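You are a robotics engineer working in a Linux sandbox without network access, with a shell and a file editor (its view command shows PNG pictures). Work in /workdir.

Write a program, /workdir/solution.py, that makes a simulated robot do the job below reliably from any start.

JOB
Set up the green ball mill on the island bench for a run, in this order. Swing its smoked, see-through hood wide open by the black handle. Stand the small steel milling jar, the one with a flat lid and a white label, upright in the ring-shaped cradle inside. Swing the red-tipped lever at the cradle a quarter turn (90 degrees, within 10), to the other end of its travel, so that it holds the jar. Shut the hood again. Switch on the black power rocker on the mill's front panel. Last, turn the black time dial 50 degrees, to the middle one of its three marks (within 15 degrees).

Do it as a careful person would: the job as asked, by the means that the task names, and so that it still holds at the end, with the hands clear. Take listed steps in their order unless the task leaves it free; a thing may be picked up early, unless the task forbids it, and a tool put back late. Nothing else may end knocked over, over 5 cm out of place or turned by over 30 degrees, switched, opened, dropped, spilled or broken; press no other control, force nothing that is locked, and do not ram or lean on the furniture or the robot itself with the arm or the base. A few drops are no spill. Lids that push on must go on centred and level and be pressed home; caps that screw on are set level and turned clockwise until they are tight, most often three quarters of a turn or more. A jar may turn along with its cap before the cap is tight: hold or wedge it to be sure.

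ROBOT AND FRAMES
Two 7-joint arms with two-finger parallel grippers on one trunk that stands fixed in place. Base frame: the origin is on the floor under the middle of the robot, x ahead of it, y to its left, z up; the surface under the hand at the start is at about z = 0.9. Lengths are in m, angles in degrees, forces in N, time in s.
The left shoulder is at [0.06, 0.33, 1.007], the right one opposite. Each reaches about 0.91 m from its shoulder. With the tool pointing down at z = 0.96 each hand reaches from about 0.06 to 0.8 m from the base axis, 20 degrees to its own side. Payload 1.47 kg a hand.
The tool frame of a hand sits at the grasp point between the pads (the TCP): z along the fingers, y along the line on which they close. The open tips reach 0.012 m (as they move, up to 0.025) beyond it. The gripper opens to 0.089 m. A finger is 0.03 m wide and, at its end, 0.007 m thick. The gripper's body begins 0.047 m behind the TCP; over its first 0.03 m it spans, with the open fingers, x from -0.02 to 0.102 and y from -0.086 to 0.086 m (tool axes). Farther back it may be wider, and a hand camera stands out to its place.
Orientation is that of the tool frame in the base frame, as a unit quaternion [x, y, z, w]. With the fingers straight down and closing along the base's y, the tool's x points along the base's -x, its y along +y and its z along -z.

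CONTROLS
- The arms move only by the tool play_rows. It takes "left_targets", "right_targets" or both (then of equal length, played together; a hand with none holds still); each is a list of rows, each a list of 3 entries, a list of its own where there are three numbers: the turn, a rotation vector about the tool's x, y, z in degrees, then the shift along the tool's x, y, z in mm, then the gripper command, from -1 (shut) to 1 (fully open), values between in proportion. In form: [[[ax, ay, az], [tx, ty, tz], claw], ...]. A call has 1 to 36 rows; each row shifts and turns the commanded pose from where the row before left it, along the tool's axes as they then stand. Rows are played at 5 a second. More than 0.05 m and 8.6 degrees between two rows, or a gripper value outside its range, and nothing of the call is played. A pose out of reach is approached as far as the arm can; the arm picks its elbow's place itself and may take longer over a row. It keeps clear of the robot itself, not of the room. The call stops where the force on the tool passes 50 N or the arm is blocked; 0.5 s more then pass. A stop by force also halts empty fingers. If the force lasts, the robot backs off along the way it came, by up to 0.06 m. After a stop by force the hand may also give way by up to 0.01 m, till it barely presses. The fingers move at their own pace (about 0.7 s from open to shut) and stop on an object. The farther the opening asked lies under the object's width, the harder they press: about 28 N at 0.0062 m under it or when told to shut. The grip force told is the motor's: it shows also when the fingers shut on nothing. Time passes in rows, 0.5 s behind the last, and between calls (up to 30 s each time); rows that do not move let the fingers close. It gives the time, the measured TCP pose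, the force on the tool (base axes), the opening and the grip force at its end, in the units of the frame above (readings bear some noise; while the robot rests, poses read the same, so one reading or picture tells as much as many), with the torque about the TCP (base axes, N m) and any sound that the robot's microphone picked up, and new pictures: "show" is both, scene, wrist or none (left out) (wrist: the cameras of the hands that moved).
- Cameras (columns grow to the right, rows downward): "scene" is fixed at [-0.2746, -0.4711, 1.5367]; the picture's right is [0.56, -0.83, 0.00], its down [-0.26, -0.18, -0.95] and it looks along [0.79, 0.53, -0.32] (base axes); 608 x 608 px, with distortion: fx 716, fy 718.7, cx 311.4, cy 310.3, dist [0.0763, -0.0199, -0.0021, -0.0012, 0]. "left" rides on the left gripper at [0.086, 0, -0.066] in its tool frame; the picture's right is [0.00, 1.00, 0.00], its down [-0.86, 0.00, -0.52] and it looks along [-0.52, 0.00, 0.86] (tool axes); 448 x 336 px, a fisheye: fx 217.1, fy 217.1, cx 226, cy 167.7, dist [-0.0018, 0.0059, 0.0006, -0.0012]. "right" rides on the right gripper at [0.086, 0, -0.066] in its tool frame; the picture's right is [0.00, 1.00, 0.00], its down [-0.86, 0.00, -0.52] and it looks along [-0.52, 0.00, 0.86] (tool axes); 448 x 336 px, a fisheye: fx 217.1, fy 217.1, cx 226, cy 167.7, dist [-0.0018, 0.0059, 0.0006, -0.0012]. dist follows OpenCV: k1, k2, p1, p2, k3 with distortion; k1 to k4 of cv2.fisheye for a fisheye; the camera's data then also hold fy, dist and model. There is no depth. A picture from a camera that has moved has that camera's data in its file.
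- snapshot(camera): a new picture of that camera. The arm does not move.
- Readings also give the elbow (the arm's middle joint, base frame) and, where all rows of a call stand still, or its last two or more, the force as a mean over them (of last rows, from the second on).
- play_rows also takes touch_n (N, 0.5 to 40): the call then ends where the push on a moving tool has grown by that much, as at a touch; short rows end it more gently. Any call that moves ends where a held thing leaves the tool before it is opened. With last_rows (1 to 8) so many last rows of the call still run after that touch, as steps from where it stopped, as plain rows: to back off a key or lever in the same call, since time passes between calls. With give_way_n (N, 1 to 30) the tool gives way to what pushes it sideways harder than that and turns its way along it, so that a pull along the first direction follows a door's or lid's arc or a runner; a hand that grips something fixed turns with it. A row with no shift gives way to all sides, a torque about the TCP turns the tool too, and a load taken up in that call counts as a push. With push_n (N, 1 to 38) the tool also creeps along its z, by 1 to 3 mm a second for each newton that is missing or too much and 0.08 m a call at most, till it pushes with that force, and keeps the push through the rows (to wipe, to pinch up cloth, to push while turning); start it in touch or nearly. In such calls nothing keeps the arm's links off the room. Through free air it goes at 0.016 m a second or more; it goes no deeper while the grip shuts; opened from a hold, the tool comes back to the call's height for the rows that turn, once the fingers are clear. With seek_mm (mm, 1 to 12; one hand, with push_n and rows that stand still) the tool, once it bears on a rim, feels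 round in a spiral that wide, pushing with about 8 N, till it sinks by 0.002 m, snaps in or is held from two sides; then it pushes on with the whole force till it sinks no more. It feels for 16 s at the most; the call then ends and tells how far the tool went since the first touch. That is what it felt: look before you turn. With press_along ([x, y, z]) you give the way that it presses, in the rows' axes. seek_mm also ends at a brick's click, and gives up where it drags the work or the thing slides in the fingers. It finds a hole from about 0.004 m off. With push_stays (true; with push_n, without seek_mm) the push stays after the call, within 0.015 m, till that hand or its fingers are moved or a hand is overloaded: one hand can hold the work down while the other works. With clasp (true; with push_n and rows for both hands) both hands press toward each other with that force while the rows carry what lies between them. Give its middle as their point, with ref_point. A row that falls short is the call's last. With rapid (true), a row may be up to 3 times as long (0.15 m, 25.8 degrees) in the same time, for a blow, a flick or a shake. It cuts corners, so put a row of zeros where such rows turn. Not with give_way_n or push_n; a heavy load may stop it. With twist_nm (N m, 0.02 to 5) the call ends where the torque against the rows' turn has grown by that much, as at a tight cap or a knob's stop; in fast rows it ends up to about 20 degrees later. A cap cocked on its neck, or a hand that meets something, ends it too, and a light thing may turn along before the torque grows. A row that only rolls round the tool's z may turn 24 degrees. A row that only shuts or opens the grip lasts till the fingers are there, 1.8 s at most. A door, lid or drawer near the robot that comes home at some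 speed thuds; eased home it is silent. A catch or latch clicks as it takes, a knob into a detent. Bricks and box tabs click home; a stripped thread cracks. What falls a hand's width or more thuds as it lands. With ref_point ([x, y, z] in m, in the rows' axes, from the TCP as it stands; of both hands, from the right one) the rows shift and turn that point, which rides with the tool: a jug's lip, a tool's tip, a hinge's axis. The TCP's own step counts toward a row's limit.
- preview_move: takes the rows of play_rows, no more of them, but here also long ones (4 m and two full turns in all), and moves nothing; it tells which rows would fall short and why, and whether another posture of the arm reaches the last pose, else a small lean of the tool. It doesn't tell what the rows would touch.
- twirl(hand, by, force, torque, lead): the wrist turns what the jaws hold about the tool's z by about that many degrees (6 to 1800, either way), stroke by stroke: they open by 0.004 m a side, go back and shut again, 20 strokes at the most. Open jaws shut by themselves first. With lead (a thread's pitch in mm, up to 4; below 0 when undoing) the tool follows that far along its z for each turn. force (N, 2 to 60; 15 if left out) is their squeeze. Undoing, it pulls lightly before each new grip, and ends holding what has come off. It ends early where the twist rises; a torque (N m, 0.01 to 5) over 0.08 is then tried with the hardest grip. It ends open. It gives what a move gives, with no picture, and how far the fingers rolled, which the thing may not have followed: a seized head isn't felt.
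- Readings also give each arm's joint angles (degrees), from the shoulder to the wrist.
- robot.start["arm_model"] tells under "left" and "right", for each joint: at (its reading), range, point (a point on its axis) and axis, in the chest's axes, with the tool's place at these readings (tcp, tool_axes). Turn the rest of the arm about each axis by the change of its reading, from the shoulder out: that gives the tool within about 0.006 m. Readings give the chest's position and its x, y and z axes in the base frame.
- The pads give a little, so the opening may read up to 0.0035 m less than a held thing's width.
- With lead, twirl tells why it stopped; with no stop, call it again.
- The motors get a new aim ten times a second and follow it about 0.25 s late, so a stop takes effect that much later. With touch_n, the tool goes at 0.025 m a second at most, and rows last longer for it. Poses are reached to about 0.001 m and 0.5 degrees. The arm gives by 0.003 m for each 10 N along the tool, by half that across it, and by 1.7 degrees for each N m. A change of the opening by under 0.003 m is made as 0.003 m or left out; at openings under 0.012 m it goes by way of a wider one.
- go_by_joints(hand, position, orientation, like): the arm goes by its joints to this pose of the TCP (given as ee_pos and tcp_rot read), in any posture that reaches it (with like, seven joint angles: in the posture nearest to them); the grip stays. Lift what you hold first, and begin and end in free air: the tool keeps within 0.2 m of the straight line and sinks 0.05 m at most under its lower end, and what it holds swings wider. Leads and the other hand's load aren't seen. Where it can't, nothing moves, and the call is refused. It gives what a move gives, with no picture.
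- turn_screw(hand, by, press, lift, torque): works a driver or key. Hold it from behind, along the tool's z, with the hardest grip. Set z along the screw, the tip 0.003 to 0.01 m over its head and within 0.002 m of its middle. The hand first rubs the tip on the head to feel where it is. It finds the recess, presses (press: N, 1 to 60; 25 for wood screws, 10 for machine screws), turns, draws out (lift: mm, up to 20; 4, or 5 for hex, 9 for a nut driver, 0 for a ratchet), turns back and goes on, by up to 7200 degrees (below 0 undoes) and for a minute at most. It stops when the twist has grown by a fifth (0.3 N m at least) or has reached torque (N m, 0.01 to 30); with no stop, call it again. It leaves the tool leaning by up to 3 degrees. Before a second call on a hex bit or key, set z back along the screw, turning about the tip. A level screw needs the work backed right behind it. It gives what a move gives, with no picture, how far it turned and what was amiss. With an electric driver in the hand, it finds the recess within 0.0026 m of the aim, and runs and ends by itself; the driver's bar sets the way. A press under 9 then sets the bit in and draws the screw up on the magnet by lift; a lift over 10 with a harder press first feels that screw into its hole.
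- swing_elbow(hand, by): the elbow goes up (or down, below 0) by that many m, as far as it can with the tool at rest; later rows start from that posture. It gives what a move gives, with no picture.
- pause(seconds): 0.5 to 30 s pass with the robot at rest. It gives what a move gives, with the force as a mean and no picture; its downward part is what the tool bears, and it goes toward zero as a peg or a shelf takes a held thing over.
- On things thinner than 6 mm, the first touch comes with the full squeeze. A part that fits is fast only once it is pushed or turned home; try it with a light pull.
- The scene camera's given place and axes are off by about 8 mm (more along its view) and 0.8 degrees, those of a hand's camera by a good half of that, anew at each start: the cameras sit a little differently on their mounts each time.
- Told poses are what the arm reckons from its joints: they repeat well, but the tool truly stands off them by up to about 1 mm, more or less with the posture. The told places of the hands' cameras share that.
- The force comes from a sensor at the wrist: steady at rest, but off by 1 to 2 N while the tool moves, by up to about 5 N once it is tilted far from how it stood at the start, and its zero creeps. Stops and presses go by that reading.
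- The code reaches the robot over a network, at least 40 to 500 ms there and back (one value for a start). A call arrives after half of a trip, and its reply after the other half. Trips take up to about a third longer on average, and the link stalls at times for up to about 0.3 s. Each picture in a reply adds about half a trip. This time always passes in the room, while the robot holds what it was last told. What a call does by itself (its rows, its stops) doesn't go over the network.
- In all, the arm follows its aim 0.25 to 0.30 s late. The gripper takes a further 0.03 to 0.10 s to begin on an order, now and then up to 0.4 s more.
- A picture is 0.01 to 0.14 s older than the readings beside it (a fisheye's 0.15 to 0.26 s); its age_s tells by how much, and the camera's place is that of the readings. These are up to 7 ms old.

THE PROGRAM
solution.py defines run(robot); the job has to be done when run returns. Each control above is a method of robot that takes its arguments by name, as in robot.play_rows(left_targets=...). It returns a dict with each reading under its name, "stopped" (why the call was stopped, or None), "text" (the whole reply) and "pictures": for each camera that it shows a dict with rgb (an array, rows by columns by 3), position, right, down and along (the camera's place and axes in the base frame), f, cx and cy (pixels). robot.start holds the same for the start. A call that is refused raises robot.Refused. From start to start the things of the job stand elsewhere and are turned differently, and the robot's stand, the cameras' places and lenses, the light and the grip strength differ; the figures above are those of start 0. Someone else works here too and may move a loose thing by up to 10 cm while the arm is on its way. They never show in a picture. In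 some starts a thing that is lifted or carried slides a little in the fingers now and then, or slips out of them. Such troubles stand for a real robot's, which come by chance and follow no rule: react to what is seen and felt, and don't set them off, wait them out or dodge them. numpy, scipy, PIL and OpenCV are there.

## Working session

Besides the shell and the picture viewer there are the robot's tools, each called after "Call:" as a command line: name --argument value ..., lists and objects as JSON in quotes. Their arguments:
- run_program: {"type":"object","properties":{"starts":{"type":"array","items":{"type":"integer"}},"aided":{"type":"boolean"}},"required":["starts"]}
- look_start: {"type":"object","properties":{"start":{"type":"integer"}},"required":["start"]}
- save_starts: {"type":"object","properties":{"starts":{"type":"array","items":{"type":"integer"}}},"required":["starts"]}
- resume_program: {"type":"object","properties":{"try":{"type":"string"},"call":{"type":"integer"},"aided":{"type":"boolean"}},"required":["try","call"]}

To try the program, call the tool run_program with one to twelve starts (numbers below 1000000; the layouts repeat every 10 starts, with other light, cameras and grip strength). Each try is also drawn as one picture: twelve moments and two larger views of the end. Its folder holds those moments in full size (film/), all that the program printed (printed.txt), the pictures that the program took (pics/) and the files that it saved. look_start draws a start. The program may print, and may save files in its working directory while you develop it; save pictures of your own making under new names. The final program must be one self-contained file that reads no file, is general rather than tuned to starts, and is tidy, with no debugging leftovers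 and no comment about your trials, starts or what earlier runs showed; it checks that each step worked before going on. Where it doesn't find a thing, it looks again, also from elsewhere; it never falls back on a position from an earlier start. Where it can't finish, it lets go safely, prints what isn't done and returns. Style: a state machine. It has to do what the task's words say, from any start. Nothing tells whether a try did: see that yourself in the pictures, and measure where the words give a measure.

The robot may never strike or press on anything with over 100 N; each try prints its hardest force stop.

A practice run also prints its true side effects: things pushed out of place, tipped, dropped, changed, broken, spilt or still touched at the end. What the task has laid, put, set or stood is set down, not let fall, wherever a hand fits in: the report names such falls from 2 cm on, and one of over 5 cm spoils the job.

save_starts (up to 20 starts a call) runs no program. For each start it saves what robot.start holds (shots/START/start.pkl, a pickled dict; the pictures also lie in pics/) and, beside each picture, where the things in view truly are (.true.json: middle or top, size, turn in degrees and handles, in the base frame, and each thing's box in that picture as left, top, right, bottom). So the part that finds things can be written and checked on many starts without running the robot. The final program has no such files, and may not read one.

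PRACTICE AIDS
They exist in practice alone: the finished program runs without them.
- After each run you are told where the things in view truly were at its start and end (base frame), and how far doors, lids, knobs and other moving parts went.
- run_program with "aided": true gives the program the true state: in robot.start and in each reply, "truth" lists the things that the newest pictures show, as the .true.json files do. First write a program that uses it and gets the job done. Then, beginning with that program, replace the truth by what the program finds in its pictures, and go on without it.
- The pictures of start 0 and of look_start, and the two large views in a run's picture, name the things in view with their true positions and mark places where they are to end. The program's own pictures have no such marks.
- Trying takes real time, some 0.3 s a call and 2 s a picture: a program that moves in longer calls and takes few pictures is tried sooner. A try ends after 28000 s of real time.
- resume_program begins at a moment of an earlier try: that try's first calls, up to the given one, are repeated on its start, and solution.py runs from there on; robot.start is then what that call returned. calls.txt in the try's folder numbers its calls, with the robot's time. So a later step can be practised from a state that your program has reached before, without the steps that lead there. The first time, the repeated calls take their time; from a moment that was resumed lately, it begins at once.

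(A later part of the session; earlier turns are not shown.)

```bash
cd /workdir && cat dev/core.py | sed -n 620,1250p
```

```text
        A loaded hand stands off its commanded pose; 'since' then names the pose last commanded.
        """
        self.opening = self.opening if opening is None else opening
        poses = cut_up([since or self.pose, *way], step, turn)
        for first in range(0, len(poses) - 1, 35):
            part = poses[first:first + 36]
            self.reading = self.robot.play_rows(**self.rows(part), **({"touch_n": touch} if touch else {}))
            if self.reading["stopped"] and touch:
                return True
            if self.reading["stopped"]:
                raise Setback(self.reading["stopped"])
            if (np.linalg.norm(self.pose.position - part[-1].position) > 0.015
                    or np.linalg.norm(turn_between(self.pose.axes, part[-1].axes)) > 7):
                raise Setback(f"the {self.side} arm fell short of its pose")
        return False

    def grip(self, opening):
        self.opening = opening
        self.reading = self.robot.play_rows(**self.rows([]))

    def let_go(self):
        """Open the fingers a little if they hold something, and draw back."""
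        if self.holds((0.004, FULL_OPENING)):
            self.grip(self.width + 0.016)
        self.move(backed(self.pose, 0.05), step=0.015)

    def look(self):
        picture = self.robot.snapshot(camera=self.side)["pictures"][self.side]
        return View(picture, self.base_pose, self.width).place(self.frame, self.mount)

    def turn_to(self, goal):
        """Turn in place to these axes; a wide roll goes the way that unwinds the wrist."""
        model = self.robot.start["arm_model"][self.side]
        unwinding = -np.sign(self.told("joint angles")[6] * np.dot(model["axis"][6], model["tool_axes"][2]))
        position, axes = self.pose
        roll = np.degrees(np.arctan2(goal[:, 0] @ axes[:, 1], goal[:, 0] @ axes[:, 0]))
        if abs(roll) > 90 and np.sign(roll) != unwinding:
            roll += 360 * unwinding
        self.move(Pose(position, axes @ rot(Z, roll / 2)), Pose(position, goal))


# ---------------------------------------------------------------- poses of the work

def handle_grip(angle, open_pitch):
    """The hand on the handle at this angle of the hood: one finger above the bar, one below."""
    axes = aim(20 + (open_pitch - 20) * angle / HOOD_OPEN, 0, -90) @ rot(Y, -12)
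    return backed(Pose(rot(Y, angle) @ (HANDLE - 0.005 * Y), axes), 0.012)


def lever_push(angle):
    """The shut fingers with their tips against the lever's red end, at this angle of the lever."""
    pitch, axes = 25, aim(25, 45)
    swing = rot(Z, -angle)
    way = swing @ Y
    lead = 0.007 * abs(way @ axes[:, 1]) + 0.009 * np.tan(np.radians(pitch)) * abs(way @ unit(X + Y))
    lower_edge = LEVER_PIVOT + swing @ vec(-0.05, -0.0075, -0.0045) - lead * way
    return Pose(lower_edge - axes @ vec(-FINGER_HALF_WIDTH, 0, tip_reach(0)), axes)


def rocker_push(out):
    """The shut fingers with their upper edge over the rocker's 'I' half, this far out of the panel."""
    axes = aim(45)
    return Pose(on_panel(ROCKER_RIGHT, ROCKER_ON_UP, out) - axes @ vec(FINGER_HALF_WIDTH, 0, tip_reach(0)), axes)


def dial_grip(roll):
    return Pose(on_panel(DIAL_RIGHT, 0, DIAL_HEIGHT + 0.009), aim(PANEL_SLOPE, 0, roll))


RAISED = {"left": vec(0.24, 0.46, 1.33), "right": vec(0.26, -0.36, 1.33)}  # these four in the base frame
RIGHT_ASIDE = Pose(vec(0.28, -0.48, 1.31), aim(65, -10))
LEFT_AHEAD = Pose(vec(0.27, 0.08, 1.30), aim(60, -15))
FIRST_LOOKS = [Pose(vec(0.32, -0.12, 1.22), aim(45, yaw)) for yaw in (0, 30, -30)] + [
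    Pose(vec(0.34, -0.05, 1.33), aim(55))]

SURVEY_LOOKS = [Pose(vec(-0.35, 0.00, 0.06), aim(42)),
                Pose(vec(-0.36, 0.12, 0.02), aim(18, -15, 25)),
                Pose(vec(-0.34, 0.04, 0.09), aim(45, 30, -20)),
                backed(handle_grip(0, 20), 0.07)]
DECK_LOOKS = [Pose(vec(-0.185, 0.0, 0.135), aim(42, 20)),
              Pose(vec(-0.250, 0.0, 0.110), aim(35, 10))]
JAR_LOOKS = [Pose(vec(-0.32, 0.00, 0.10), aim(48, 15)),
             Pose(vec(-0.34, 0.19, 0.05), aim(45, 35)),
             Pose(vec(-0.37, 0.29, 0.02), aim(40, 45)),
             Pose(vec(-0.26, 0.13, 0.13), aim(45, 20)),
             Pose(vec(-0.31, -0.12, 0.12), aim(50, -15))]
DIAL_LOOKS = [Pose(on_panel(0.07, 0.02, 0.10), aim(35, -10)), backed(dial_grip(0), 0.045)]
HIGH_IN_FRONT = Pose(vec(-0.31, 0.0, 0.17), aim(45, 10))
LOW_IN_FRONT = Pose(vec(-0.36, 0.16, 0.0), aim(50, 20))
BESIDE_OPEN_HOOD = Pose(vec(-0.17, 0.0, 0.28), aim(30, 0, -70))


# ---------------------------------------------------------------- ways of handling the jar

DECK_SPOT = vec(-0.16, 0.13, DECK_Z)  # a bare place beside the cradle
CARRY_HEIGHT = 0.05  # of the jar's middle above what lies under it
SEATING_YAW = 75  # the fingers then pass beside the lever's hub


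def jar_grip(jar, pitch, yaw):
    """The hand on the jar's near end; on a standing one high enough for the fingers to clear the cradle's rim."""
    if stands(jar.axis):
        point = jar.middle + (JAR_HEIGHT / 2 - 0.008) * Z
    else:
        point = jar.middle + 0.003 * Z - 0.012 * (jar.axis @ rot(Z, yaw) @ X) * jar.axis
    return backed(Pose(point, aim(pitch, yaw)), 0.014)


def way_to_jar(jar, grip):
    pose = jar_grip(jar, grip.pitch, grip.yaw)
    return [backed(pose, 0.05, up=0.02), backed(pose, 0.03), pose]


def in_hand(jar, pose):
    """The jar as seen from the tool frame."""
    return Jar((jar.middle - pose.position) @ pose.axes, jar.axis @ pose.axes)


def carrying(held, middle, axes):
    """The hand's pose that puts a held jar's middle there."""
    return Pose(middle - axes @ held.middle, axes)


def way_to_deck(jar, held, grip):
    """The way of a held jar to just above the deck's bare spot. It keeps low, and far from the bench's edge."""
    x, y, _ = jar.middle
    if over_deck(jar.middle):
        height = CARRY_HEIGHT if y > 0.05 else LEVER_PIVOT[2] + CARRY_HEIGHT
        stations = [(x, y, height, grip.yaw), (*DECK_SPOT[:2], height, 45)]
    else:
        low, lane, corner = BENCH_Z + CARRY_HEIGHT, MILL_FOOT_X - 0.042, MILL_HALF_WIDTH + 0.05
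        stations = [(x, y, low, grip.yaw), (lane, y, low, grip.yaw), (lane, corner, low, 25),
                    (MILL_FOOT_X, corner, low, 30), (MILL_FOOT_X, corner, CARRY_HEIGHT, 30)]
    return [carrying(held, vec(*place), aim(grip.pitch, yaw))
            for *place, yaw in stations + [(*DECK_SPOT[:2], CARRY_HEIGHT, 45)]]


def way_round(held, pitch, yaw, roll):
    """The way of a held jar above the deck's bare spot as the hand takes up this pitch, yaw and roll."""
    return [carrying(held, DECK_SPOT + CARRY_HEIGHT * Z, aim(pitch, yaw, share * roll))
            for share in np.linspace(0, 1, 5 if roll else 1)]


def on_deck(held, axes):
    return carrying(held, DECK_SPOT + rise(axes @ held.axis) * Z, axes)


def ranked_grips(jar, pitches):
    """The grips on the jar that leave the hand room, each with its cost, the best first."""
    if stands(jar.axis):
        yaws = np.arange(-30, 91, 15)
    else:
        yaws = (np.degrees(np.arctan2(jar.axis[1], jar.axis[0])) + 60) % 90 + vec(-60, 30)
    ranked = []
    for pitch, yaw, spare in product(pitches, yaws, (0.036, 0.022)):
        width = JAR_HEIGHT if abs(jar.axis @ rot(Z, yaw) @ Y) > 0.7 else 2 * JAR_RADIUS
        grip = Grip(pitch, yaw, min(width + spare, FULL_OPENING))
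        way = way_to_jar(jar, grip)
        room = room_for_hand(way, grip.opening)
        if room > 0.003 and room_for_hand(way_to_deck(jar, in_hand(jar, way[-1]), grip), width) > 0.003:
            cost = abs(pitch - 60) + 0.1 * abs(yaw - 40) - 200 * spare + 1000 * max(0.018 - room, 0)
            ranked.append((cost, grip))
    return sorted(ranked)


def work_left(axis):
    """Roughly how often a jar with this axis must yet be put down before it stands on its foot.

    A lying one is stood up by a grip from its lid's end and half a roll of the hand,
    so it lies best with the lid toward the arm.
    """
    if stands(axis):
        return 0 if axis[2] > 0 else 4
    askew = np.degrees(np.arccos(np.clip(axis @ rot(Z, 25) @ -X, -1, 1)))
    return 1 + max(askew - 20, 0) / 90


def ranked_turns(jar):
    """Grips, each with a last pitch, yaw and roll, that leave the jar better placed on the deck; the best first."""
    ranked, taken = [], set()
    for cost, grip in ranked_grips(jar, (60, 45, 35)):
        if grip[:2] not in taken:
            taken.add(grip[:2])
            held = in_hand(jar, jar_grip(jar, grip.pitch, grip.yaw))
            for roll, yaw in product((0, 180, -180), range(-60, 121, 20)):
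                ending = (90 - grip.pitch if roll else grip.pitch, yaw, roll)
                work = work_left(aim(*ending) @ held.axis)
                if work < work_left(jar.axis) + (-0.1 if over_deck(jar.middle) else 0.1):
                    strain = 0.4 * abs(yaw - 25) + (20 + 1.5 * (55 - ending[0]) if roll else 0)
                    ranked.append((100 * work + cost + strain, grip, ending))
    return [plan[1:] for plan in sorted(ranked)]


# ---------------------------------------------------------------- the job

class State(Enum):
    RAISE_HANDS = "raise the hands"
    FIND_MILL = "find the mill"
    OPEN_HOOD = "open the hood"
    CHECK_CRADLE = "see what is in the cradle"
    FIND_JAR = "find the jar"
    TURN_JAR = "turn the jar upright"
    PICK_JAR = "pick up the jar"
    SEAT_JAR = "stand the jar in the cradle"
    SWING_LEVER = "swing the lever"
    SHUT_HOOD = "shut the hood"
    SWITCH_ON = "switch on the power"
    CHANGE_HANDS = "bring the left hand to the panel"
    TURN_DIAL = "turn the time dial"
    CLEAR_HANDS = "take the hands away"
    DONE = "done"


STEPS_ASKED = (State.OPEN_HOOD, State.SEAT_JAR, State.SWING_LEVER, State.SHUT_HOOD, State.SWITCH_ON, State.TURN_DIAL)
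JAR_STATES = (State.FIND_JAR, State.TURN_JAR, State.PICK_JAR, State.SEAT_JAR)
MOST_SETBACKS, MOST_VISITS = 4, 16  # for each state


class Job:
    """Each state is a method that does its step, checks it and names the next state."""

    def __init__(self, robot):
        self.robot = robot
        self.left, self.right = Arm(robot, "left"), Arm(robot, "right")
        self.visits, self.setbacks = Counter(), Counter()
        self.bench = self.cradle = self.jar = self.grip = self.held = None

    def run(self):
        state = State.RAISE_HANDS
        while state is not State.DONE and self.visits[state] < MOST_VISITS:
            self.visits[state] += 1
            try:
                state = getattr(self, state.name.lower())()
            except (Setback, self.robot.Refused) as why:
                print(f"Could not {state.value}: {why}")
                self.make_safe(self.left if state is State.TURN_DIAL else self.right)
                self.setbacks[state] += 1
                if self.setbacks[state] >= MOST_SETBACKS:
                    break
                state = State.CHECK_CRADLE if state in JAR_STATES else state
        undone = [step.value for step in list(State)[list(State).index(state):] if step in STEPS_ASKED]
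        print(f"Not done: {', '.join(undone)}." if undone else "The mill is set up for a run.")

    def make_safe(self, arm):
        """Set the jar down if it is held, let go and draw back."""
        try:
            if arm is self.right and arm.holds(JAR_WIDTHS):
                arm.move(backed(arm.pose, 0, up=BENCH_Z - arm.pose.position[2]), step=0.004, touch=5)
            arm.let_go()
        except (Setback, self.robot.Refused) as why:
            print(f"Could not draw back: {why}")

    # ------------------------------------------------------------ finding the mill

    def raise_hands(self):
        for arm in (self.left, self.right):
            position, axes = arm.pose
            arm.move(Pose(vec(*position[:2], max(position[2], 1.31)), axes), Pose(RAISED[arm.side], axes))
            arm.turn_to(aim(90))
        return State.FIND_MILL

    def find_mill(self):
        arm, tries = self.right, self.setbacks[State.FIND_MILL]
        arm.frame = np.zeros(4)
        for pose in FIRST_LOOKS[tries:] + FIRST_LOOKS[:tries]:
            arm.move(pose, opening=FULL_OPENING)
            views = [arm.look()]
            frame, match = search_mill(views[0])
            if match > 0.45:
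                frame, mount, share = fit_panel(views, frame, np.zeros(6))
                if share > 0.6:
                    break
        else:
            raise Setback("no front panel is seen")
        for pose in SURVEY_LOOKS:
            arm.frame, arm.mount = frame, mount
            if arm.reaches(pose):
                arm.move(pose)
                views.append(arm.look())
                frame, mount, share = fit_panel(views, frame, mount)
                if share < 0.6:
                    raise Setback("the views of the panel disagree")
        if len(views) < 3:
            raise Setback("the panel can't be seen from enough sides")
        arm.frame, arm.mount = frame, mount
        self.bench = bench_colour(views)
        return State.OPEN_HOOD

    # ------------------------------------------------------------ the hood

    def see_hood(self):
        """The hood's angle, seen from here or else from farther off; exactly that of a stop if it is there."""
        angle = hood_angle(self.right.look())
        for pose in (backed(handle_grip(a, 20), 0.09) for a in (50, 25, 0)):
            if angle is None:
                self.right.move(pose)
                angle = hood_angle(self.right.look())
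        if angle is None:
            raise Setback("the hood's handle is not seen")
        return 0 if angle < 1 else HOOD_OPEN if angle > HOOD_OPEN - 3 else angle

    def swing_hood(self, goal, force):
        """Take the handle, swing the hood to a stop, easing it home with this force, and let go."""
        arm, way = self.right, np.sign(goal - HOOD_OPEN / 2)
        start = self.see_hood()
        pitch = next((p for p in (30, 22) if arm.reaches(backed(handle_grip(HOOD_OPEN, p), -0.012))), 14)
        arm.move(backed(handle_grip(start, pitch), 0.05), opening=0.03)
        if arm.move(handle_grip(start, pitch), step=0.008, touch=8):
            raise Setback("the fingers met something at the handle")
        arm.grip(0)
        if not arm.holds(HANDLE_WIDTHS):
            raise Setback("the fingers missed the handle")
        near = goal - way * min(6, abs(goal - start))
        swing = [handle_grip(a, pitch) for a in np.linspace(start, near, 2 + int(abs(near - start) / 2.3))]
        arm.move(*swing[1:], since=swing[0])
        arm.move(*(handle_grip(a, pitch) for a in np.linspace(near, goal + 3 * way, 26)[1:]),
                 since=swing[-1], touch=force)
        arm.let_go()
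        if self.see_hood() != goal:
            raise Setback("the hood is not at its stop")

    def open_hood(self):
        self.swing_hood(HOOD_OPEN, force=8 + 8 * self.setbacks[State.OPEN_HOOD])
        self.right.move(BESIDE_OPEN_HOOD)
        return State.CHECK_CRADLE

    def shut_hood(self):
        if not self.setbacks[State.SHUT_HOOD]:
            self.right.move(BESIDE_OPEN_HOOD, opening=0.03)
        self.swing_hood(0, force=8 + 8 * self.setbacks[State.SHUT_HOOD])
        return State.SWITCH_ON

    # ------------------------------------------------------------ the jar

    def travel(self, goal, opening):
        """Take the empty right hand to a pose, by a detour if the straight way is tight."""
        arm = self.right
        if arm.pose.axes[2, 0] < 0:
            arm.move(backed(arm.pose, 0, up=0.04))
            arm.turn_to(aim(55, 25))
        enough = min(0.015, room_for_hand([arm.pose], opening), room_for_hand([goal], opening)) - 0.002
        detours = [[], [LOW_IN_FRONT], [HIGH_IN_FRONT], [LOW_IN_FRONT, HIGH_IN_FRONT], [HIGH_IN_FRONT, LOW_IN_FRONT]]
        detour = max(detours, key=lambda via: min(room_for_hand([arm.pose, *via, goal], opening), enough))
        arm.move(*detour, goal, opening=opening)

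    def views_from(self, poses):
        """Go to those of the poses that are free and in reach, one by one, and look from each."""
        for pose in poses:
            if room_for_hand([pose], FULL_OPENING) > 0.01 and self.right.reaches(pose):
                self.travel(pose, FULL_OPENING)
                yield self.right.look()

    def check_cradle(self):
        for view in self.views_from(DECK_LOOKS):
            cradle = empty_cradle(view)
            if cradle is not None:
                self.cradle = cradle
                return State.FIND_JAR
            if self.cradle is not None and jar_in_cradle(view, self.cradle, self.bench):
                return State.SWING_LEVER
        if self.cradle is None:
            raise Setback("the cradle's ring is not seen")
        return State.FIND_JAR

    def find_jar(self):
        here = self.right.pose.position
        for first in self.views_from(sorted(JAR_LOOKS, key=lambda pose: np.linalg.norm(pose.position - here))):
            guess = spot_jar([first], self.bench)
            if guess is not None:
                closer = [backed(Pose(guess.middle, aim(pitch, yaw)), 0.12, up=0.04)
                          for pitch, yaw in product((42, 60), (30, 65, -5))]
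                second = next(self.views_from(closer), None)
                self.jar = second and spot_jar([first, second], self.bench)
                if self.jar is not None:
                    return State.PICK_JAR if self.jar.axis[2] > 0.7 else State.TURN_JAR
        raise Setback("the jar is not seen")

    def jar_still_there(self):
        """Look at the jar from close by and correct its pose; false if it has gone."""
        jar, (share,) = fit_jar([self.right.look()], self.jar, self.bench)
        if share > 0.5:
            self.jar = jar
        return share > 0.5

    def take_jar(self, grip):
        """Close the fingers on the jar; false, with the hand drawn back, if it is no longer there."""
        arm = self.right
        self.travel(way_to_jar(self.jar, grip)[0], grip.opening)
        if not self.jar_still_there():
            return False
        way = way_to_jar(self.jar, grip)
        if arm.move(*way[1:], step=0.008, touch=6) or not self.jar_still_there():
            arm.move(way[0])
            return False
        arm.grip(0)
        if not arm.holds(JAR_WIDTHS):
            raise Setback("the fingers missed the jar")
        middle, axis = in_hand(self.jar, arm.pose)
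        self.grip, self.held = grip, Jar(middle * (1, 0, 1), axis)
        return True

    def carry(self, way, step=0.03):
        self.right.move(*way, step=step)
        if not self.right.holds(JAR_WIDTHS):
            raise Setback("the jar has left the fingers")

    def put_on_deck(self, pitch, yaw, roll):
        way = way_round(self.held, pitch, yaw, roll)
        self.carry(way)
        self.right.move(backed(on_deck(self.held, way[-1].axes), 0, up=-0.008), step=0.003, touch=5)
        self.right.let_go()
        return State.FIND_JAR

    def turn_jar(self):
        arm, jar, within_reach = self.right, self.jar, {}
        for grip, ending in ranked_turns(jar)[:150]:
            way = way_to_jar(jar, grip)
            held = in_hand(jar, way[-1])
            turning = way_to_deck(jar, held, grip)[-1:] + way_round(held, *ending) + [on_deck(held, aim(*ending))]
            if grip not in within_reach:
                within_reach[grip] = arm.reaches(*way)
            if (within_reach[grip] and room_for_hand(turning, grip.opening) > 0.003
                    and arm.reaches(*way, *way_to_deck(jar, held, grip), *turning)):
                if not self.take_jar(grip):
                    return State.FIND_JAR
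                self.carry(way_to_deck(self.jar, self.held, grip))
                return self.put_on_deck(*ending)
        raise Setback("no grip on the jar is free and in reach")

    def pick_jar(self):
        for _, grip in ranked_grips(self.jar, (60, 52))[:16]:
            if self.right.reaches(backed(jar_grip(self.jar, grip.pitch, grip.yaw), -0.01)):
                return State.SEAT_JAR if self.take_jar(grip) else State.FIND_JAR
        return State.TURN_JAR

    def grip_is_sound(self):
        """Look at the held jar and allow for a small slide; false if it has slid far."""
        position, axes = self.right.pose
        expected = Jar(position + axes @ self.held.middle, Z)
        jar, (share,) = fit_jar([self.right.look()], expected, self.bench, freedom=(0.01, 0.01, 0.01))
        slide = jar.middle - expected.middle
        if share < 0.35 or np.linalg.norm(slide) > 0.01:
            return False
        if np.linalg.norm(slide[:2]) > 0.0025:
            self.held = Jar(self.held.middle + (slide * (1, 1, 0)) @ axes * (1, 0, 1), self.held.axis)
        return True

    def seat_jar(self):
        arm, pitch = self.right, self.grip.pitch
        self.carry(way_to_deck(self.jar, self.held, self.grip))
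        if not self.grip_is_sound():
            return self.put_on_deck(pitch, 45, 0)
        seat = carrying(self.held, self.cradle + JAR_HEIGHT / 2 * Z, aim(pitch, SEATING_YAW))
        above = backed(seat, 0, up=CRADLE_DEPTH + 0.014)
        beside = Pose(above.position + 0.07 * Y, above.axes)
        self.carry([beside, above], step=0.02)
        for force in (5, 9):
            if arm.holds(JAR_WIDTHS) and arm.pose.position[2] - seat.position[2] > 0.004:
                arm.move(backed(seat, 0, up=-0.008), step=0.003, touch=force)
        if arm.holds(JAR_WIDTHS) and arm.pose.position[2] - seat.position[2] > 0.018:
            self.carry([above, beside], step=0.02)
            return self.put_on_deck(pitch, 45, 0)
        if arm.holds(JAR_WIDTHS):
            arm.grip(arm.width + 0.012)
        arm.move(backed(arm.pose, 0.015, up=0.045), step=0.015)
        return State.CHECK_CRADLE

    # ------------------------------------------------------------ lever, rocker and dial

    def see_lever(self):
        for view in self.views_from(DECK_LOOKS):
            angle = lever_angle(view)
            if angle is not None:
                return angle
        raise Setback("the lever's red tip is not seen")

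    def swing_lever(self):
        arm, start = self.right, self.see_lever()
        near = max(start, LEVER_SET - 10)
        arm.move(backed(lever_push(start - 14), 0.01, up=0.035), opening=0)
        arm.move(lever_push(start - 14), step=0.01)
        swing = [lever_push(a) for a in np.arange(start - 10, near, 4)]
        arm.move(*swing)
        arm.move(*(lever_push(a) for a in np.arange(near, LEVER_SET + 26, 1.5)),
                 since=swing[-1], touch=8 + 8 * self.setbacks[State.SWING_LEVER])
        arm.move(backed(lever_push(LEVER_SET - 20), 0, up=0.005), step=0.01)
        arm.move(backed(arm.pose, 0.01, up=0.03))
        if self.see_lever() < LEVER_SET - 5:
            raise Setback("the lever is not at the end of its travel")
        return State.SHUT_HOOD

    def switch_on(self):
        arm = self.right
        for force in (6, 14, 24, 36):
            arm.move(rocker_push(0.08), opening=0)
            arm.move(rocker_push(ROCKER_HEIGHT + 0.006), step=0.02)
            arm.move(rocker_push(ROCKER_HEIGHT - 0.018), step=0.0007, touch=force)
            arm.move(rocker_push(0.08), step=0.02)
            if display_lit(arm.look()):
                return State.CHANGE_HANDS
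        raise Setback("the display stays blank")

    def change_hands(self):
        self.right.move(HIGH_IN_FRONT, in_frame(self.right.frame, RIGHT_ASIDE))
        arm = self.left
        arm.frame = self.right.frame
        arm.move(in_frame(arm.frame, LEFT_AHEAD), opening=0.05)
        for pose in (DIAL_LOOKS[0], backed(DIAL_LOOKS[0], 0.03, up=0.03)):
            arm.move(pose)
            _, mount, share = fit_panel([arm.look()], arm.frame, np.zeros(6), frame_known=True)
            if share > 0.6:
                arm.mount = mount
                return State.TURN_DIAL
        raise Setback("the left camera doesn't find the panel")

    def see_pointer(self):
        """The pointer's angle from the middle mark, as the mean of the looks that show it."""
        angles = []
        for pose in DIAL_LOOKS:
            self.left.move(pose, opening=0.05)
            angles.append(pointer_angle(self.left.look()))
        if angles == [None] * len(angles):
            raise Setback("the dial's pointer is not seen")
        return np.mean([angle for angle in angles if angle is not None])

    def turn_dial(self):
        arm, start = self.left, self.see_pointer()
        if abs(start) < 7:
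            return State.CLEAR_HANDS
        turn = DIAL_TURN if abs(start + DIAL_TURN) < 10 else -np.clip(start, -DIAL_TURN, DIAL_TURN)
        arm.move(backed(dial_grip(-turn / 2), 0.045))
        if arm.move(dial_grip(-turn / 2), step=0.008, touch=8):
            raise Setback("the fingers met something at the dial")
        arm.grip(0)
        if not arm.holds(DIAL_WIDTHS):
            raise Setback("the fingers missed the dial")
        arm.move(dial_grip(turn / 2), turn=4)
        arm.let_go()
        return State.TURN_DIAL

    def clear_hands(self):
        self.left.move(DIAL_LOOKS[0], in_frame(self.left.frame, LEFT_AHEAD))
        return State.DONE


def run(robot):
    Job(robot).run()
```

```bash
cd /workdir && cat dev/wrap.py dev/sab.py mk.sh sum.sh dev/replay.py; ls runs
```

```text
# ================= development wrapper =================
import pickle as _pk, time as _tm, traceback as _tb, io as _io, contextlib as _cl, random as _rn
np.set_printoptions(precision=4, suppress=True, linewidth=200)
_MODE=MODE_HERE
def _short(x):
    if isinstance(x,Jar): return f'Jar({np.round(x.middle,4)},{np.round(x.axis,2)})'
    if isinstance(x,(tuple,list)): return '('+', '.join(_short(a) for a in x)+')'
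    if isinstance(x,(float,np.floating)): return f'{x:.3f}'
    return str(x)
_depth=[0]
def _logged(name,f,args=False):
    def g(*a,**k):
        _depth[0]+=1
        try: r=f(*a,**k)
        finally: _depth[0]-=1
        if name!='fit_jar' or _depth[0]<=_depth[1]: print('  ',name,_short(a[1:]) if args else '','->',_short(r))
        return r
    return g
_depth.append(0)
for _n in 'search_mill fit_panel hood_angle lever_angle empty_cradle display_lit pointer_angle spot_jar'.split(): globals()[_n]=_logged(_n,globals()[_n])
_fj=fit_jar
def fit_jar(views,jar,*a,**k):
    r=_fj(views,jar,*a,**k)
    if _depth[0]==0: print('   fit_jar',_short(r),'shift',np.round(r[0].middle-jar.middle,4))
    return r
def _state(name,f):
    def g(s,*a):
        print('STATE' if not a else '  do',name,_short(a) if a else ''); _now[0]=name if not a else _now[0]; _now[1]=s
        return f(s,*a)
    return g
_now=[None,None]
for _s in State:
    if _s is not State.DONE: setattr(Job,_s.name.lower(),_state(_s.name,getattr(Job,_s.name.lower())))
for _n in ('take_jar','put_on_deck'): setattr(Job,_n,_state(_n,getattr(Job,_n)))
class _Proxy:
    def __init__(s, r): s._r=r; s.start=r.start; s.Refused=r.Refused; s.log=[('start',{},r.start)]; s.n=0
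    def __getattr__(s, name):
        f=getattr(s._r,name)
        def g(**k):
            s.n+=1
            rep=f(**k); s.log.append((name,k,rep))
            if name=='play_rows':
                h='left' if 'left_targets' in k else 'right'
                heard=[l for l in rep['text'].split('\n') if l.startswith('heard')]
                print(f"   #{s.n} {h[0]} n{len(k[h+'_targets'])} t{rep['time_s']} p{rep[h+'_ee_pos']} F{rep[h+'_wrist_force']} w{rep[h+'_width']} g{rep[h+'_grip_force']} q{[round(a) for a in rep[h+'_joint angles']]}", *heard, (rep['stopped'] or '').replace('stopped in ','').replace('the force on the tool changed by as much as was asked','TOUCH').split('; the commanded')[0][:120])
            elif name=='preview_move':
                if 'short' in rep['text']: print(f'   #{s.n} preview',rep['text'][:140].replace('\n',' '))
            elif name=='snapshot':
                T={t['name']:t for t in rep.get('truth') or []}
                j=T.get('milling jar')
                print(f'   #{s.n} snap',{n.split()[-1]:T[n].get('now') for n in T if 'mill ' in n and 'now' in T[n] and 'button' not in n and 'arm' not in n}, (j['centre'],j['tilt'],j['yaw']) if j else '')
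            return rep
        return g
_run=run
def run(robot):
    p=_Proxy(robot); t0=_tm.process_time(); buf=_io.StringIO()
    try:
        with _cl.redirect_stdout(buf):
            if _MODE: _sabotage(p)
            _run(p)
    except Exception: print(_tb.format_exc()); raise
    finally:
        _pk.dump(p.log,open('log.pkl','wb')); open('dev.txt','w').write(buf.getvalue())
        L=buf.getvalue().splitlines()
        for l in [l for l in L if l.startswith(('Could','Not done','The ','SAB'))][-6:]: print(l[:150])
        print('calls',p.n,'cpu',round(_tm.process_time()-t0,1))

def _sabotage(p):
    """Practice only: let the jar go in an awkward pose, to exercise the recovery."""
    import os
    rng=np.random.default_rng(int.from_bytes(os.urandom(4),'little'))
    done=[0]; carry=Job.carry
    def bad(s,way,step=0.03):
        arm=s.right
        if done[0] or _now[0]!='SEAT_JAR': return carry(s,way,step)
        done[0]=1
        poses=cut_up([arm.pose,*way],0.01,8)
        if _MODE=='drop':      # anywhere on the way, at speed
            seat=carrying(s.held,s.cradle+(JAR_HEIGHT/2+CRADLE_DEPTH+0.014)*Z,aim(s.grip.pitch,SEATING_YAW))
            full=cut_up([arm.pose,*way,Pose(seat.position+0.07*Y,seat.axes),seat],0.03,8)
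            k=int(rng.integers(1,len(full)-1)); rows=arm.rows(full[:k+3])
            for r in rows['right_targets'][k-1:]: r[2]=0.25
            print('SAB drop at',np.round(full[k].position,3))
            arm.reading=p.play_rows(**{'right_targets':rows['right_targets'][:36]}); arm.grip(0)
        else:                  # tipped over at a chosen place and heading
            on_deck=rng.random()<0.3
            yaw=rng.uniform(-10,75); kind=rng.choice(['far','left','right','near'])
            if on_deck: arm.move(*way); place=vec(rng.uniform(-.18,-.13),rng.uniform(.10,.15),0.045)
            else: arm.move(*way[:2]); place=vec(rng.uniform(-.36,-.335),rng.uniform(0.0,.33),BENCH_Z+0.045)
            arm.move(carrying(s.held,place,aim(s.grip.pitch,25)))
            d={'far':0,'left':90,'right':-90,'near':180}[kind]
            tilt=rot(rot(Z,yaw+d)@Y,{'far':42,'near':38}.get(kind,42))
            print('SAB tip',np.round(place,3),round(yaw+d))
            arm.move(carrying(s.held,place,tilt@aim(s.grip.pitch,yaw if not on_deck or True else 25))); arm.grip(0.07)
            arm.move(backed(arm.pose,0.05,up=0.03)); arm.move(Pose(arm.pose.position,aim(55,25))); arm.grip(0)
        raise Setback('SAB let go')
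    Job.carry=bad
    if _MODE!='full':
        Job.swing_lever=lambda s:(print('SAB seated'),State.DONE)[1]
#!/bin/sh
# usage: mk.sh [mode]   (mode: practice disturbances from dev/sab.py)
cd /workdir && (cat dev/core.py; sed "s/MODE_HERE/'$1'/" dev/wrap.py; [ -n "$1" ] && cat dev/sab.py) > solution.py; python3 -c "import ast;ast.parse(open('solution.py').read())"
#!/bin/sh
# short view of a try's dev log
for d in "$@"; do echo "== $d"; grep -v '^   #' $d/dev.txt | grep -v 'fit_panel\|search_mill' | sed 's/^ *//; s/STATE /\n/; s/  -> /:/; s/0\.\([0-9]\)/.\1/g' | tr '\n' ' ' | sed 's/  */ /g' | cut -c1-${W:-2600}; echo; done
"""Helpers to reload the views of a logged try."""
import sys,time,pickle,glob,re; sys.path.insert(0,'/workdir/dev'); sys.path.insert(0,'/workdir')
import core; from core import *
from sheet import sheet
np.set_printoptions(precision=4, suppress=True, linewidth=200)
PIV={0:(.722,-.09),1:(.722,-.14),2:(.672,-.09),3:(.672,-.04),4:(.772,-.09),5:(.722,-.09),6:(.772,-.09),7:(.772,-.14),8:(.772,-.09),9:(.722,-.09)}
class Log:
    def __init__(s,d,fit=True):
        s.d=d; s.calls=pickle.load(open(d+'/log.pkl','rb')); s.start=int(d.rstrip('/').split('start')[-1]); s.P=vec(*PIV[s.start%10],1.04)
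        s.views={}; s.truth={}; s.side={}; last=s.calls[0][2]
        for n,(name,k,rep) in enumerate(s.calls):
            if name=='snapshot':
                h=k['camera']
                s.views[n]=View(rep['pictures'][h],Pose(vec(*last[h+'_ee_pos']),Rotation.from_quat(last[h+'_tcp_rot']).as_matrix()),last[h+'_width'])
                s.truth[n]={t['name']:t for t in rep.get('truth') or []}; s.side[n]=h
            elif 'right_ee_pos' in rep: last=rep
        s.R=[n for n in s.views if s.side[n]=='right']
        if fit:
            vs=[s.views[n] for n in s.R[:5]]; fr,mo=np.r_[s.P,0],np.zeros(6)
            for i in range(1,6): fr,mo,sh=fit_panel(vs[:i],fr,mo)
            s.frame,s.mount,s.share=fr,mo,sh
            for v in s.views.values(): v.place(fr,mo)
            s.bench=bench_colour(vs)
    def local(s,p): return in_frame(s.frame,Pose(vec(*p),np.eye(3))).position
def draw(v,pts=(),at=None,S=4,size=440,gamma=0.7):
    im=cv2.resize((255*(v.rgb[...,::-1]/255.)**gamma).astype(np.uint8),None,fx=S,fy=S,interpolation=cv2.INTER_CUBIC)
    for k,c in enumerate(pts):
        for p in (v.project(c) if c.shape[-1]==3 else c): cv2.circle(im,tuple(int(round(a)) for a in (p+.5)*S-.5),1,[(0,255,255),(255,0,255),(255,255,0)][k%3],-1)
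    if at is not None:
        c=(v.project(at)*S).astype(int); im=cv2.copyMakeBorder(im,size,size,size,size,0); c=np.clip(c,0,[448*S,336*S])+size
        im=im[c[1]-size//2:c[1]+size//2,c[0]-size//2:c[0]+size//2]
    return im
002_start0
003_start0
004_start0
005_start0
006_start2
006_start3
006_start7
007_start3
007_start7
008_start20
008_start21
008_start22
008_start24
008_start25
008_start26
008_start28
008_start29
009_start24
010_start32
010_start35
010_start37
010_start38
011_start40
011_start41
011_start42
011_start44
```

```bash
cd /workdir && W=5000 ./sum.sh runs/011_start40 runs/011_start41; ls runs/011_start40 runs/011_start40/film
```

```text
== runs/011_start40
 RAISE_HANDS FIND_MILL OPEN_HOOD hood_angle:-.500 hood_angle:79.750 CHECK_CRADLE empty_cradle:[-.1228 .0003 .004 ] FIND_JAR empty_cradle:[-.1235 .0005 .004 ] spot_jar:Jar([-.2993 .3025 -.111 ],[0. 0. 1.]) empty_cradle:[-.1235 .0005 .004 ] spot_jar:Jar([-.2996 .3068 -.111 ],[0. 0. 1.]) PICK_JAR do take_jar ((52, 45, .078)) fit_jar (Jar([-.2998 .3086 -.111 ],[0. 0. 1.]), (.028)) shift [-.0002 .0018 0. ] FIND_JAR empty_cradle:None spot_jar:Jar([-.3099 .4059 -.111 ],[0. 0. 1.]) empty_cradle:None empty_cradle:None spot_jar:Jar([-.3103 .4061 -.111 ],[0. 0. 1.]) PICK_JAR do take_jar ((60, 30, .078)) fit_jar (Jar([-.31 .406 -.111],[0. 0. 1.]), (1.000)) shift [ .0003 -.0001 -0. ] fit_jar (Jar([-.3096 .4066 -.111 ],[0. 0. 1.]), (.920)) shift [ .0005 .0006 -0. ] SEAT_JAR SAB tip [-.357 .047 -.095] 159 Could not stand the jar in the cradle: SAB let go CHECK_CRADLE empty_cradle:[-.1236 .0002 .004 ] FIND_JAR empty_cradle:[-.1221 .0001 .004 ] spot_jar:Jar([-.3264 .0347 -.111 ],[0. 0. 1.]) empty_cradle:[-.1221 .0001 .004 ] spot_jar:Jar([-.328 .0341 -.111 ],[0. 0. 1.]) PICK_JAR do take_jar ((60, 15, .078)) fit_jar (Jar([-.3265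 .0345 -.111 ],[0. 0. 1.]), (1.000)) shift [.0016 .0005 0. ] fit_jar (Jar([-.3259 .0349 -.111 ],[0. 0. 1.]), (.931)) shift [ .0005 .0004 -0. ] SEAT_JAR fit_jar (Jar([-.1589 .1283 .0467],[0. 0. 1.]), (.838)) shift [ 0. -.0014 -.0024] Could not stand the jar in the cradle: stopped in row 5 (right hand): the held thing left the tool; the commanded pose is now the measured one CHECK_CRADLE empty_cradle:[-.1226 .0005 .004 ] FIND_JAR empty_cradle:[-.1223 .0006 .004 ] spot_jar:Jar([-.2812 -.3433 -.119 ],[ .79 -.61 0. ]) empty_cradle:[-.1223 .0006 .004 ] spot_jar:None empty_cradle:[-.1226 .0002 .004 ] spot_jar:None empty_cradle:[-.1232 -.0004 .004 ] spot_jar:Jar([-.1144 .1349 .021 ],[-.63 -.78 0. ]) empty_cradle:[-.1232 -.0004 .004 ] spot_jar:None empty_cradle:None spot_jar:Jar([-.1561 .1071 .029 ],[0. 0. 1.]) empty_cradle:None empty_cradle:[-.1224 -.0001 .004 ] spot_jar:None empty_cradle:None spot_jar:None Could not find the jar: the jar is not seen CHECK_CRADLE empty_cradle:[-.122 -.0008 .004 ] FIND_JAR empty_cradle:[-.1224 .0002 .004 ] spot_jar:Jar([-.1669 -.338 -.119 ],[-1. .05 0. ]) empty_cradle:[-.1227 -.0004 .004 ] spot_jar:Jar([-.2601 .5031 -.119 ],[.02 1. 0. ]) empty_cradle:[-.1227 -.0004 .004 ] spot_jar:None empty_cradle:[-.1215 -.0005 .004 ] spot_jar:Jar([-.1482 .0846 .029 ],[0. 0. 1.]) empty_cradle:[-.1215 -.0005 .004 ] spot_jar:Jar([-.1439 .0948 .029 ],[0. 0. 1.]) PICK_JAR do take_jar ((60, 45, .078)) fit_jar (Jar([-.1409 .0991 .029 ],[0. 0. 1.]), (.833)) shift [ .003 .0043 -0. ] fit_jar (Jar([-.1384 .1013 .029 ],[0. 0. 1.]), (.637)) shift [ .0024 .0022 -0. ] SEAT_JAR fit_jar (Jar([-.159 .1296 .0485],[0. 0. 1.]), (.598)) shift [ .0004 -.0001 -.0018] do put_on_deck (60, 45, 0) FIND_JAR empty_cradle:[-.1234 -.0014 .004 ] spot_jar:None empty_cradle:[-.1229 .0001 .004 ]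 spot_jar:Jar([-.168 .1213 .029 ],[0. 0. 1.]) empty_cradle:[-.1229 .0001 .004 ] spot_jar:Jar([-.0952 -.3379 -.119 ],[1. .06 0. ]) TURN_JAR Could not turn the jar upright: no grip on the jar is free and in reach CHECK_CRADLE empty_cradle:[-.1227 -0. .004 ] FIND_JAR empty_cradle:[-.1228 -.0001 .004 ] spot_jar:Jar([-.1736 .1165 .029 ],[0. 0. 1.]) empty_cradle:[-.1228 -.0001 .004 ] spot_jar:Jar([-.1047 -.337 -.119 ],[1. .08 0. ]) TURN_JAR Could not turn the jar upright: no grip on the jar is free and in reach CHECK_CRADLE empty_cradle:[-.1225 -.0001 .004 ] FIND_JAR empty_cradle:[-.1227 -.0001 .004 ] spot_jar:Jar([-.1733 .1168 .029 ],[0. 0. 1.]) empty_cradle:[-.1227 -.0001 .004 ] spot_jar:Jar([-.095 -.3368 -.119 ],[-1. .04 0. ]) TURN_JAR Could not turn the jar upright: no grip on the jar is free and in reach CHECK_CRADLE empty_cradle:[-.1233 .0003 .004 ] FIND_JAR empty_cradle:[-.1227 .0007 .004 ] spot_jar:Jar([-.2954 -.3366 -.111 ],[ 0. 0. -1.]) empty_cradle:[-.1227 .0007 .004 ] spot_jar:None empty_cradle:[-.1245 -.0027 .004 ] spot_jar:Jar([-.2551 .4896 -.111 ],[ 0. 0. -1.]) empty_cradle:[-.1245 -.0027 .004 ] spot_jar:None empty_cradle:[-.1232 -.001 .004 ] spot_jar:Jar([-.1702 .1084 .029 ],[0. 0. 1.]) empty_cradle:[-.1232 -.001 .004 ] spot_jar:None empty_cradle:None spot_jar:Jar([-.1781 .1342 .029 ],[0. 0. 1.]) empty_cradle:None empty_cradle:[-.1236 -0. .004 ] spot_jar:None empty_cradle:None spot_jar:None Could not find the jar: the jar is not seen CHECK_CRADLE empty_cradle:[-.1227 .0007 .004 ] FIND_JAR empty_cradle:[-.1226 -0. .004 ] spot_jar:Jar([-.1679 .1214 .029 ],[0. 0. 1.]) empty_cradle:[-.1226 -0. .004 ] spot_jar:Jar([-.0956 -.3368 -.119 ],[1. .07 0. ]) TURN_JAR Could not turn the jar upright: no grip on the jar is free and in reach Not done: stand the jar in the cradle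, swing the lever, shut the hood, switch on the power, turn the time dial. 

== runs/011_start41
 RAISE_HANDS FIND_MILL OPEN_HOOD hood_angle:-.500 hood_angle:79.750 CHECK_CRADLE empty_cradle:[-.1231 .0002 .004 ] FIND_JAR empty_cradle:[-.1225 -.0003 .004 ] spot_jar:Jar([-.3099 .2959 -.111 ],[0. 0. 1.]) empty_cradle:[-.1225 -.0003 .004 ] spot_jar:Jar([-.3107 .2991 -.111 ],[0. 0. 1.]) PICK_JAR do take_jar ((60, 45, .078)) fit_jar (Jar([-.3106 .2996 -.111 ],[0. 0. 1.]), (1.000)) shift [ .0002 .0004 -0. ] fit_jar (Jar([-.3102 .3 -.111 ],[0. 0. 1.]), (.903)) shift [ .0004 .0004 -0. ] SEAT_JAR SAB tip [-.341 .171 -.095] 36 Could not stand the jar in the cradle: SAB let go CHECK_CRADLE empty_cradle:[-.1232 -.0002 .004 ] FIND_JAR empty_cradle:[-.1223 -.0002 .004 ] spot_jar:Jar([-.2074 .2974 -.119 ],[-1. -.07 0. ]) empty_cradle:[-.1223 -.0002 .004 ] spot_jar:None empty_cradle:[-.1229 -.0004 .004 ] spot_jar:Jar([-.2622 .5021 -.119 ],[ .01 -1. 0. ]) empty_cradle:[-.1229 -.0004 .004 ] spot_jar:None empty_cradle:[-.1236 -0. .004 ] spot_jar:Jar([-.3811 -.3412 -.119 ],[ 1. -.02 0. ]) empty_cradle:[-.1236 -0. .004 ] spot_jar:None empty_cradle:None spot_jar:Jar([-.2678 .4853 -.111 ],[0. 0. 1.]) empty_cradle:None empty_cradle:None spot_jar:None empty_cradle:None spot_jar:None Could not find the jar: the jar is not seen CHECK_CRADLE empty_cradle:[-.1229 .0001 .004 ] FIND_JAR empty_cradle:[-.1222 -.0002 .004 ] spot_jar:Jar([-.2163 .2976 -.119 ],[ 1. -.07 0. ]) empty_cradle:[-.1222 -.0002 .004 ] spot_jar:None empty_cradle:[-.1229 -.0007 .004 ] spot_jar:Jar([-.2597 .4912 -.111 ],[ 0. 0. -1.]) empty_cradle:[-.1229 -.0007 .004 ] spot_jar:None empty_cradle:[-.1234 -.0001 .004 ] spot_jar:Jar([-.358 -.3253 -.111 ],[ 0. 0. -1.]) empty_cradle:[-.1234 -.0001 .004 ] spot_jar:None empty_cradle:None spot_jar:None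 empty_cradle:None spot_jar:None Could not find the jar: the jar is not seen CHECK_CRADLE empty_cradle:[-.1233 0. .004 ] FIND_JAR empty_cradle:[-.1225 -.0004 .004 ] spot_jar:Jar([-.2947 -.3334 -.111 ],[0. 0. 1.]) empty_cradle:[-.1225 -.0004 .004 ] spot_jar:Jar([-.0445 -.347 -.119 ],[-.01 -1. 0. ]) TURN_JAR Could not turn the jar upright: no grip on the jar is free and in reach CHECK_CRADLE empty_cradle:[-.1231 -.0003 .004 ] FIND_JAR empty_cradle:[-.1223 -.0004 .004 ] spot_jar:None empty_cradle:[-.1229 -.0005 .004 ] spot_jar:Jar([-.2623 .5009 -.119 ],[ 0. -1. 0.]) empty_cradle:[-.1229 -.0005 .004 ] spot_jar:None empty_cradle:[-.1236 .0002 .004 ] spot_jar:Jar([-.3567 -.322 -.111 ],[0. 0. 1.]) empty_cradle:[-.1236 .0002 .004 ] spot_jar:None empty_cradle:None spot_jar:None empty_cradle:None spot_jar:Jar([-.2608 .4901 -.111 ],[0. 0. 1.]) empty_cradle:None empty_cradle:None spot_jar:None Could not find the jar: the jar is not seen CHECK_CRADLE empty_cradle:[-.1231 -.0005 .004 ] FIND_JAR empty_cradle:[-.1227 -.0001 .004 ] spot_jar:Jar([-.2202 .2984 -.119 ],[ 1. -.07 0. ]) empty_cradle:[-.1227 -.0001 .004 ] spot_jar:None empty_cradle:[-.1228 -.0005 .004 ] spot_jar:None empty_cradle:[-.1234 -0. .004 ] spot_jar:Jar([-.3582 -.3232 -.111 ],[0. 0. 1.]) empty_cradle:[-.1234 -0. .004 ] spot_jar:Jar([-.0327 -.3566 -.111 ],[ 0. 0. -1.]) TURN_JAR Could not turn the jar upright: no grip on the jar is free and in reach CHECK_CRADLE empty_cradle:[-.1232 -.0003 .004 ] FIND_JAR empty_cradle:[-.1224 .0002 .004 ] spot_jar:Jar([-.2184 .2982 -.119 ],[-1. -.07 0. ]) empty_cradle:[-.1224 .0002 .004 ] spot_jar:None empty_cradle:[-.1229 -.0007 .004 ] spot_jar:None empty_cradle:[-.1237 -.0002 .004 ] spot_jar:Jar([-.3759 -.3363 -.119 ],[ .98 -.21 0. ]) empty_cradle:[-.1237 -.0002 .004 ] spot_jar:None empty_cradle:None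 spot_jar:Jar([-.2632 .4968 -.119 ],[ .1 -.99 0. ]) empty_cradle:None empty_cradle:None spot_jar:None empty_cradle:None spot_jar:Jar([-.2628 .4897 -.111 ],[ 0. 0. -1.]) empty_cradle:None empty_cradle:None spot_jar:None Could not find the jar: the jar is not seen Not done: stand the jar in the cradle, swing the lever, shut the hood, switch on the power, turn the time dial. 

runs/011_start40:
calls.txt
dev.txt
film
film.png
log.pkl
pics
printed.txt
solution.py

runs/011_start40/film:
00_0s.png
01_23s.png
02_47s.png
03_65s.png
04_84s.png
05_103s.png
06_135s.png
07_160s.png
08_189s.png
09_224s.png
10_279s.png
11_318s.png
```

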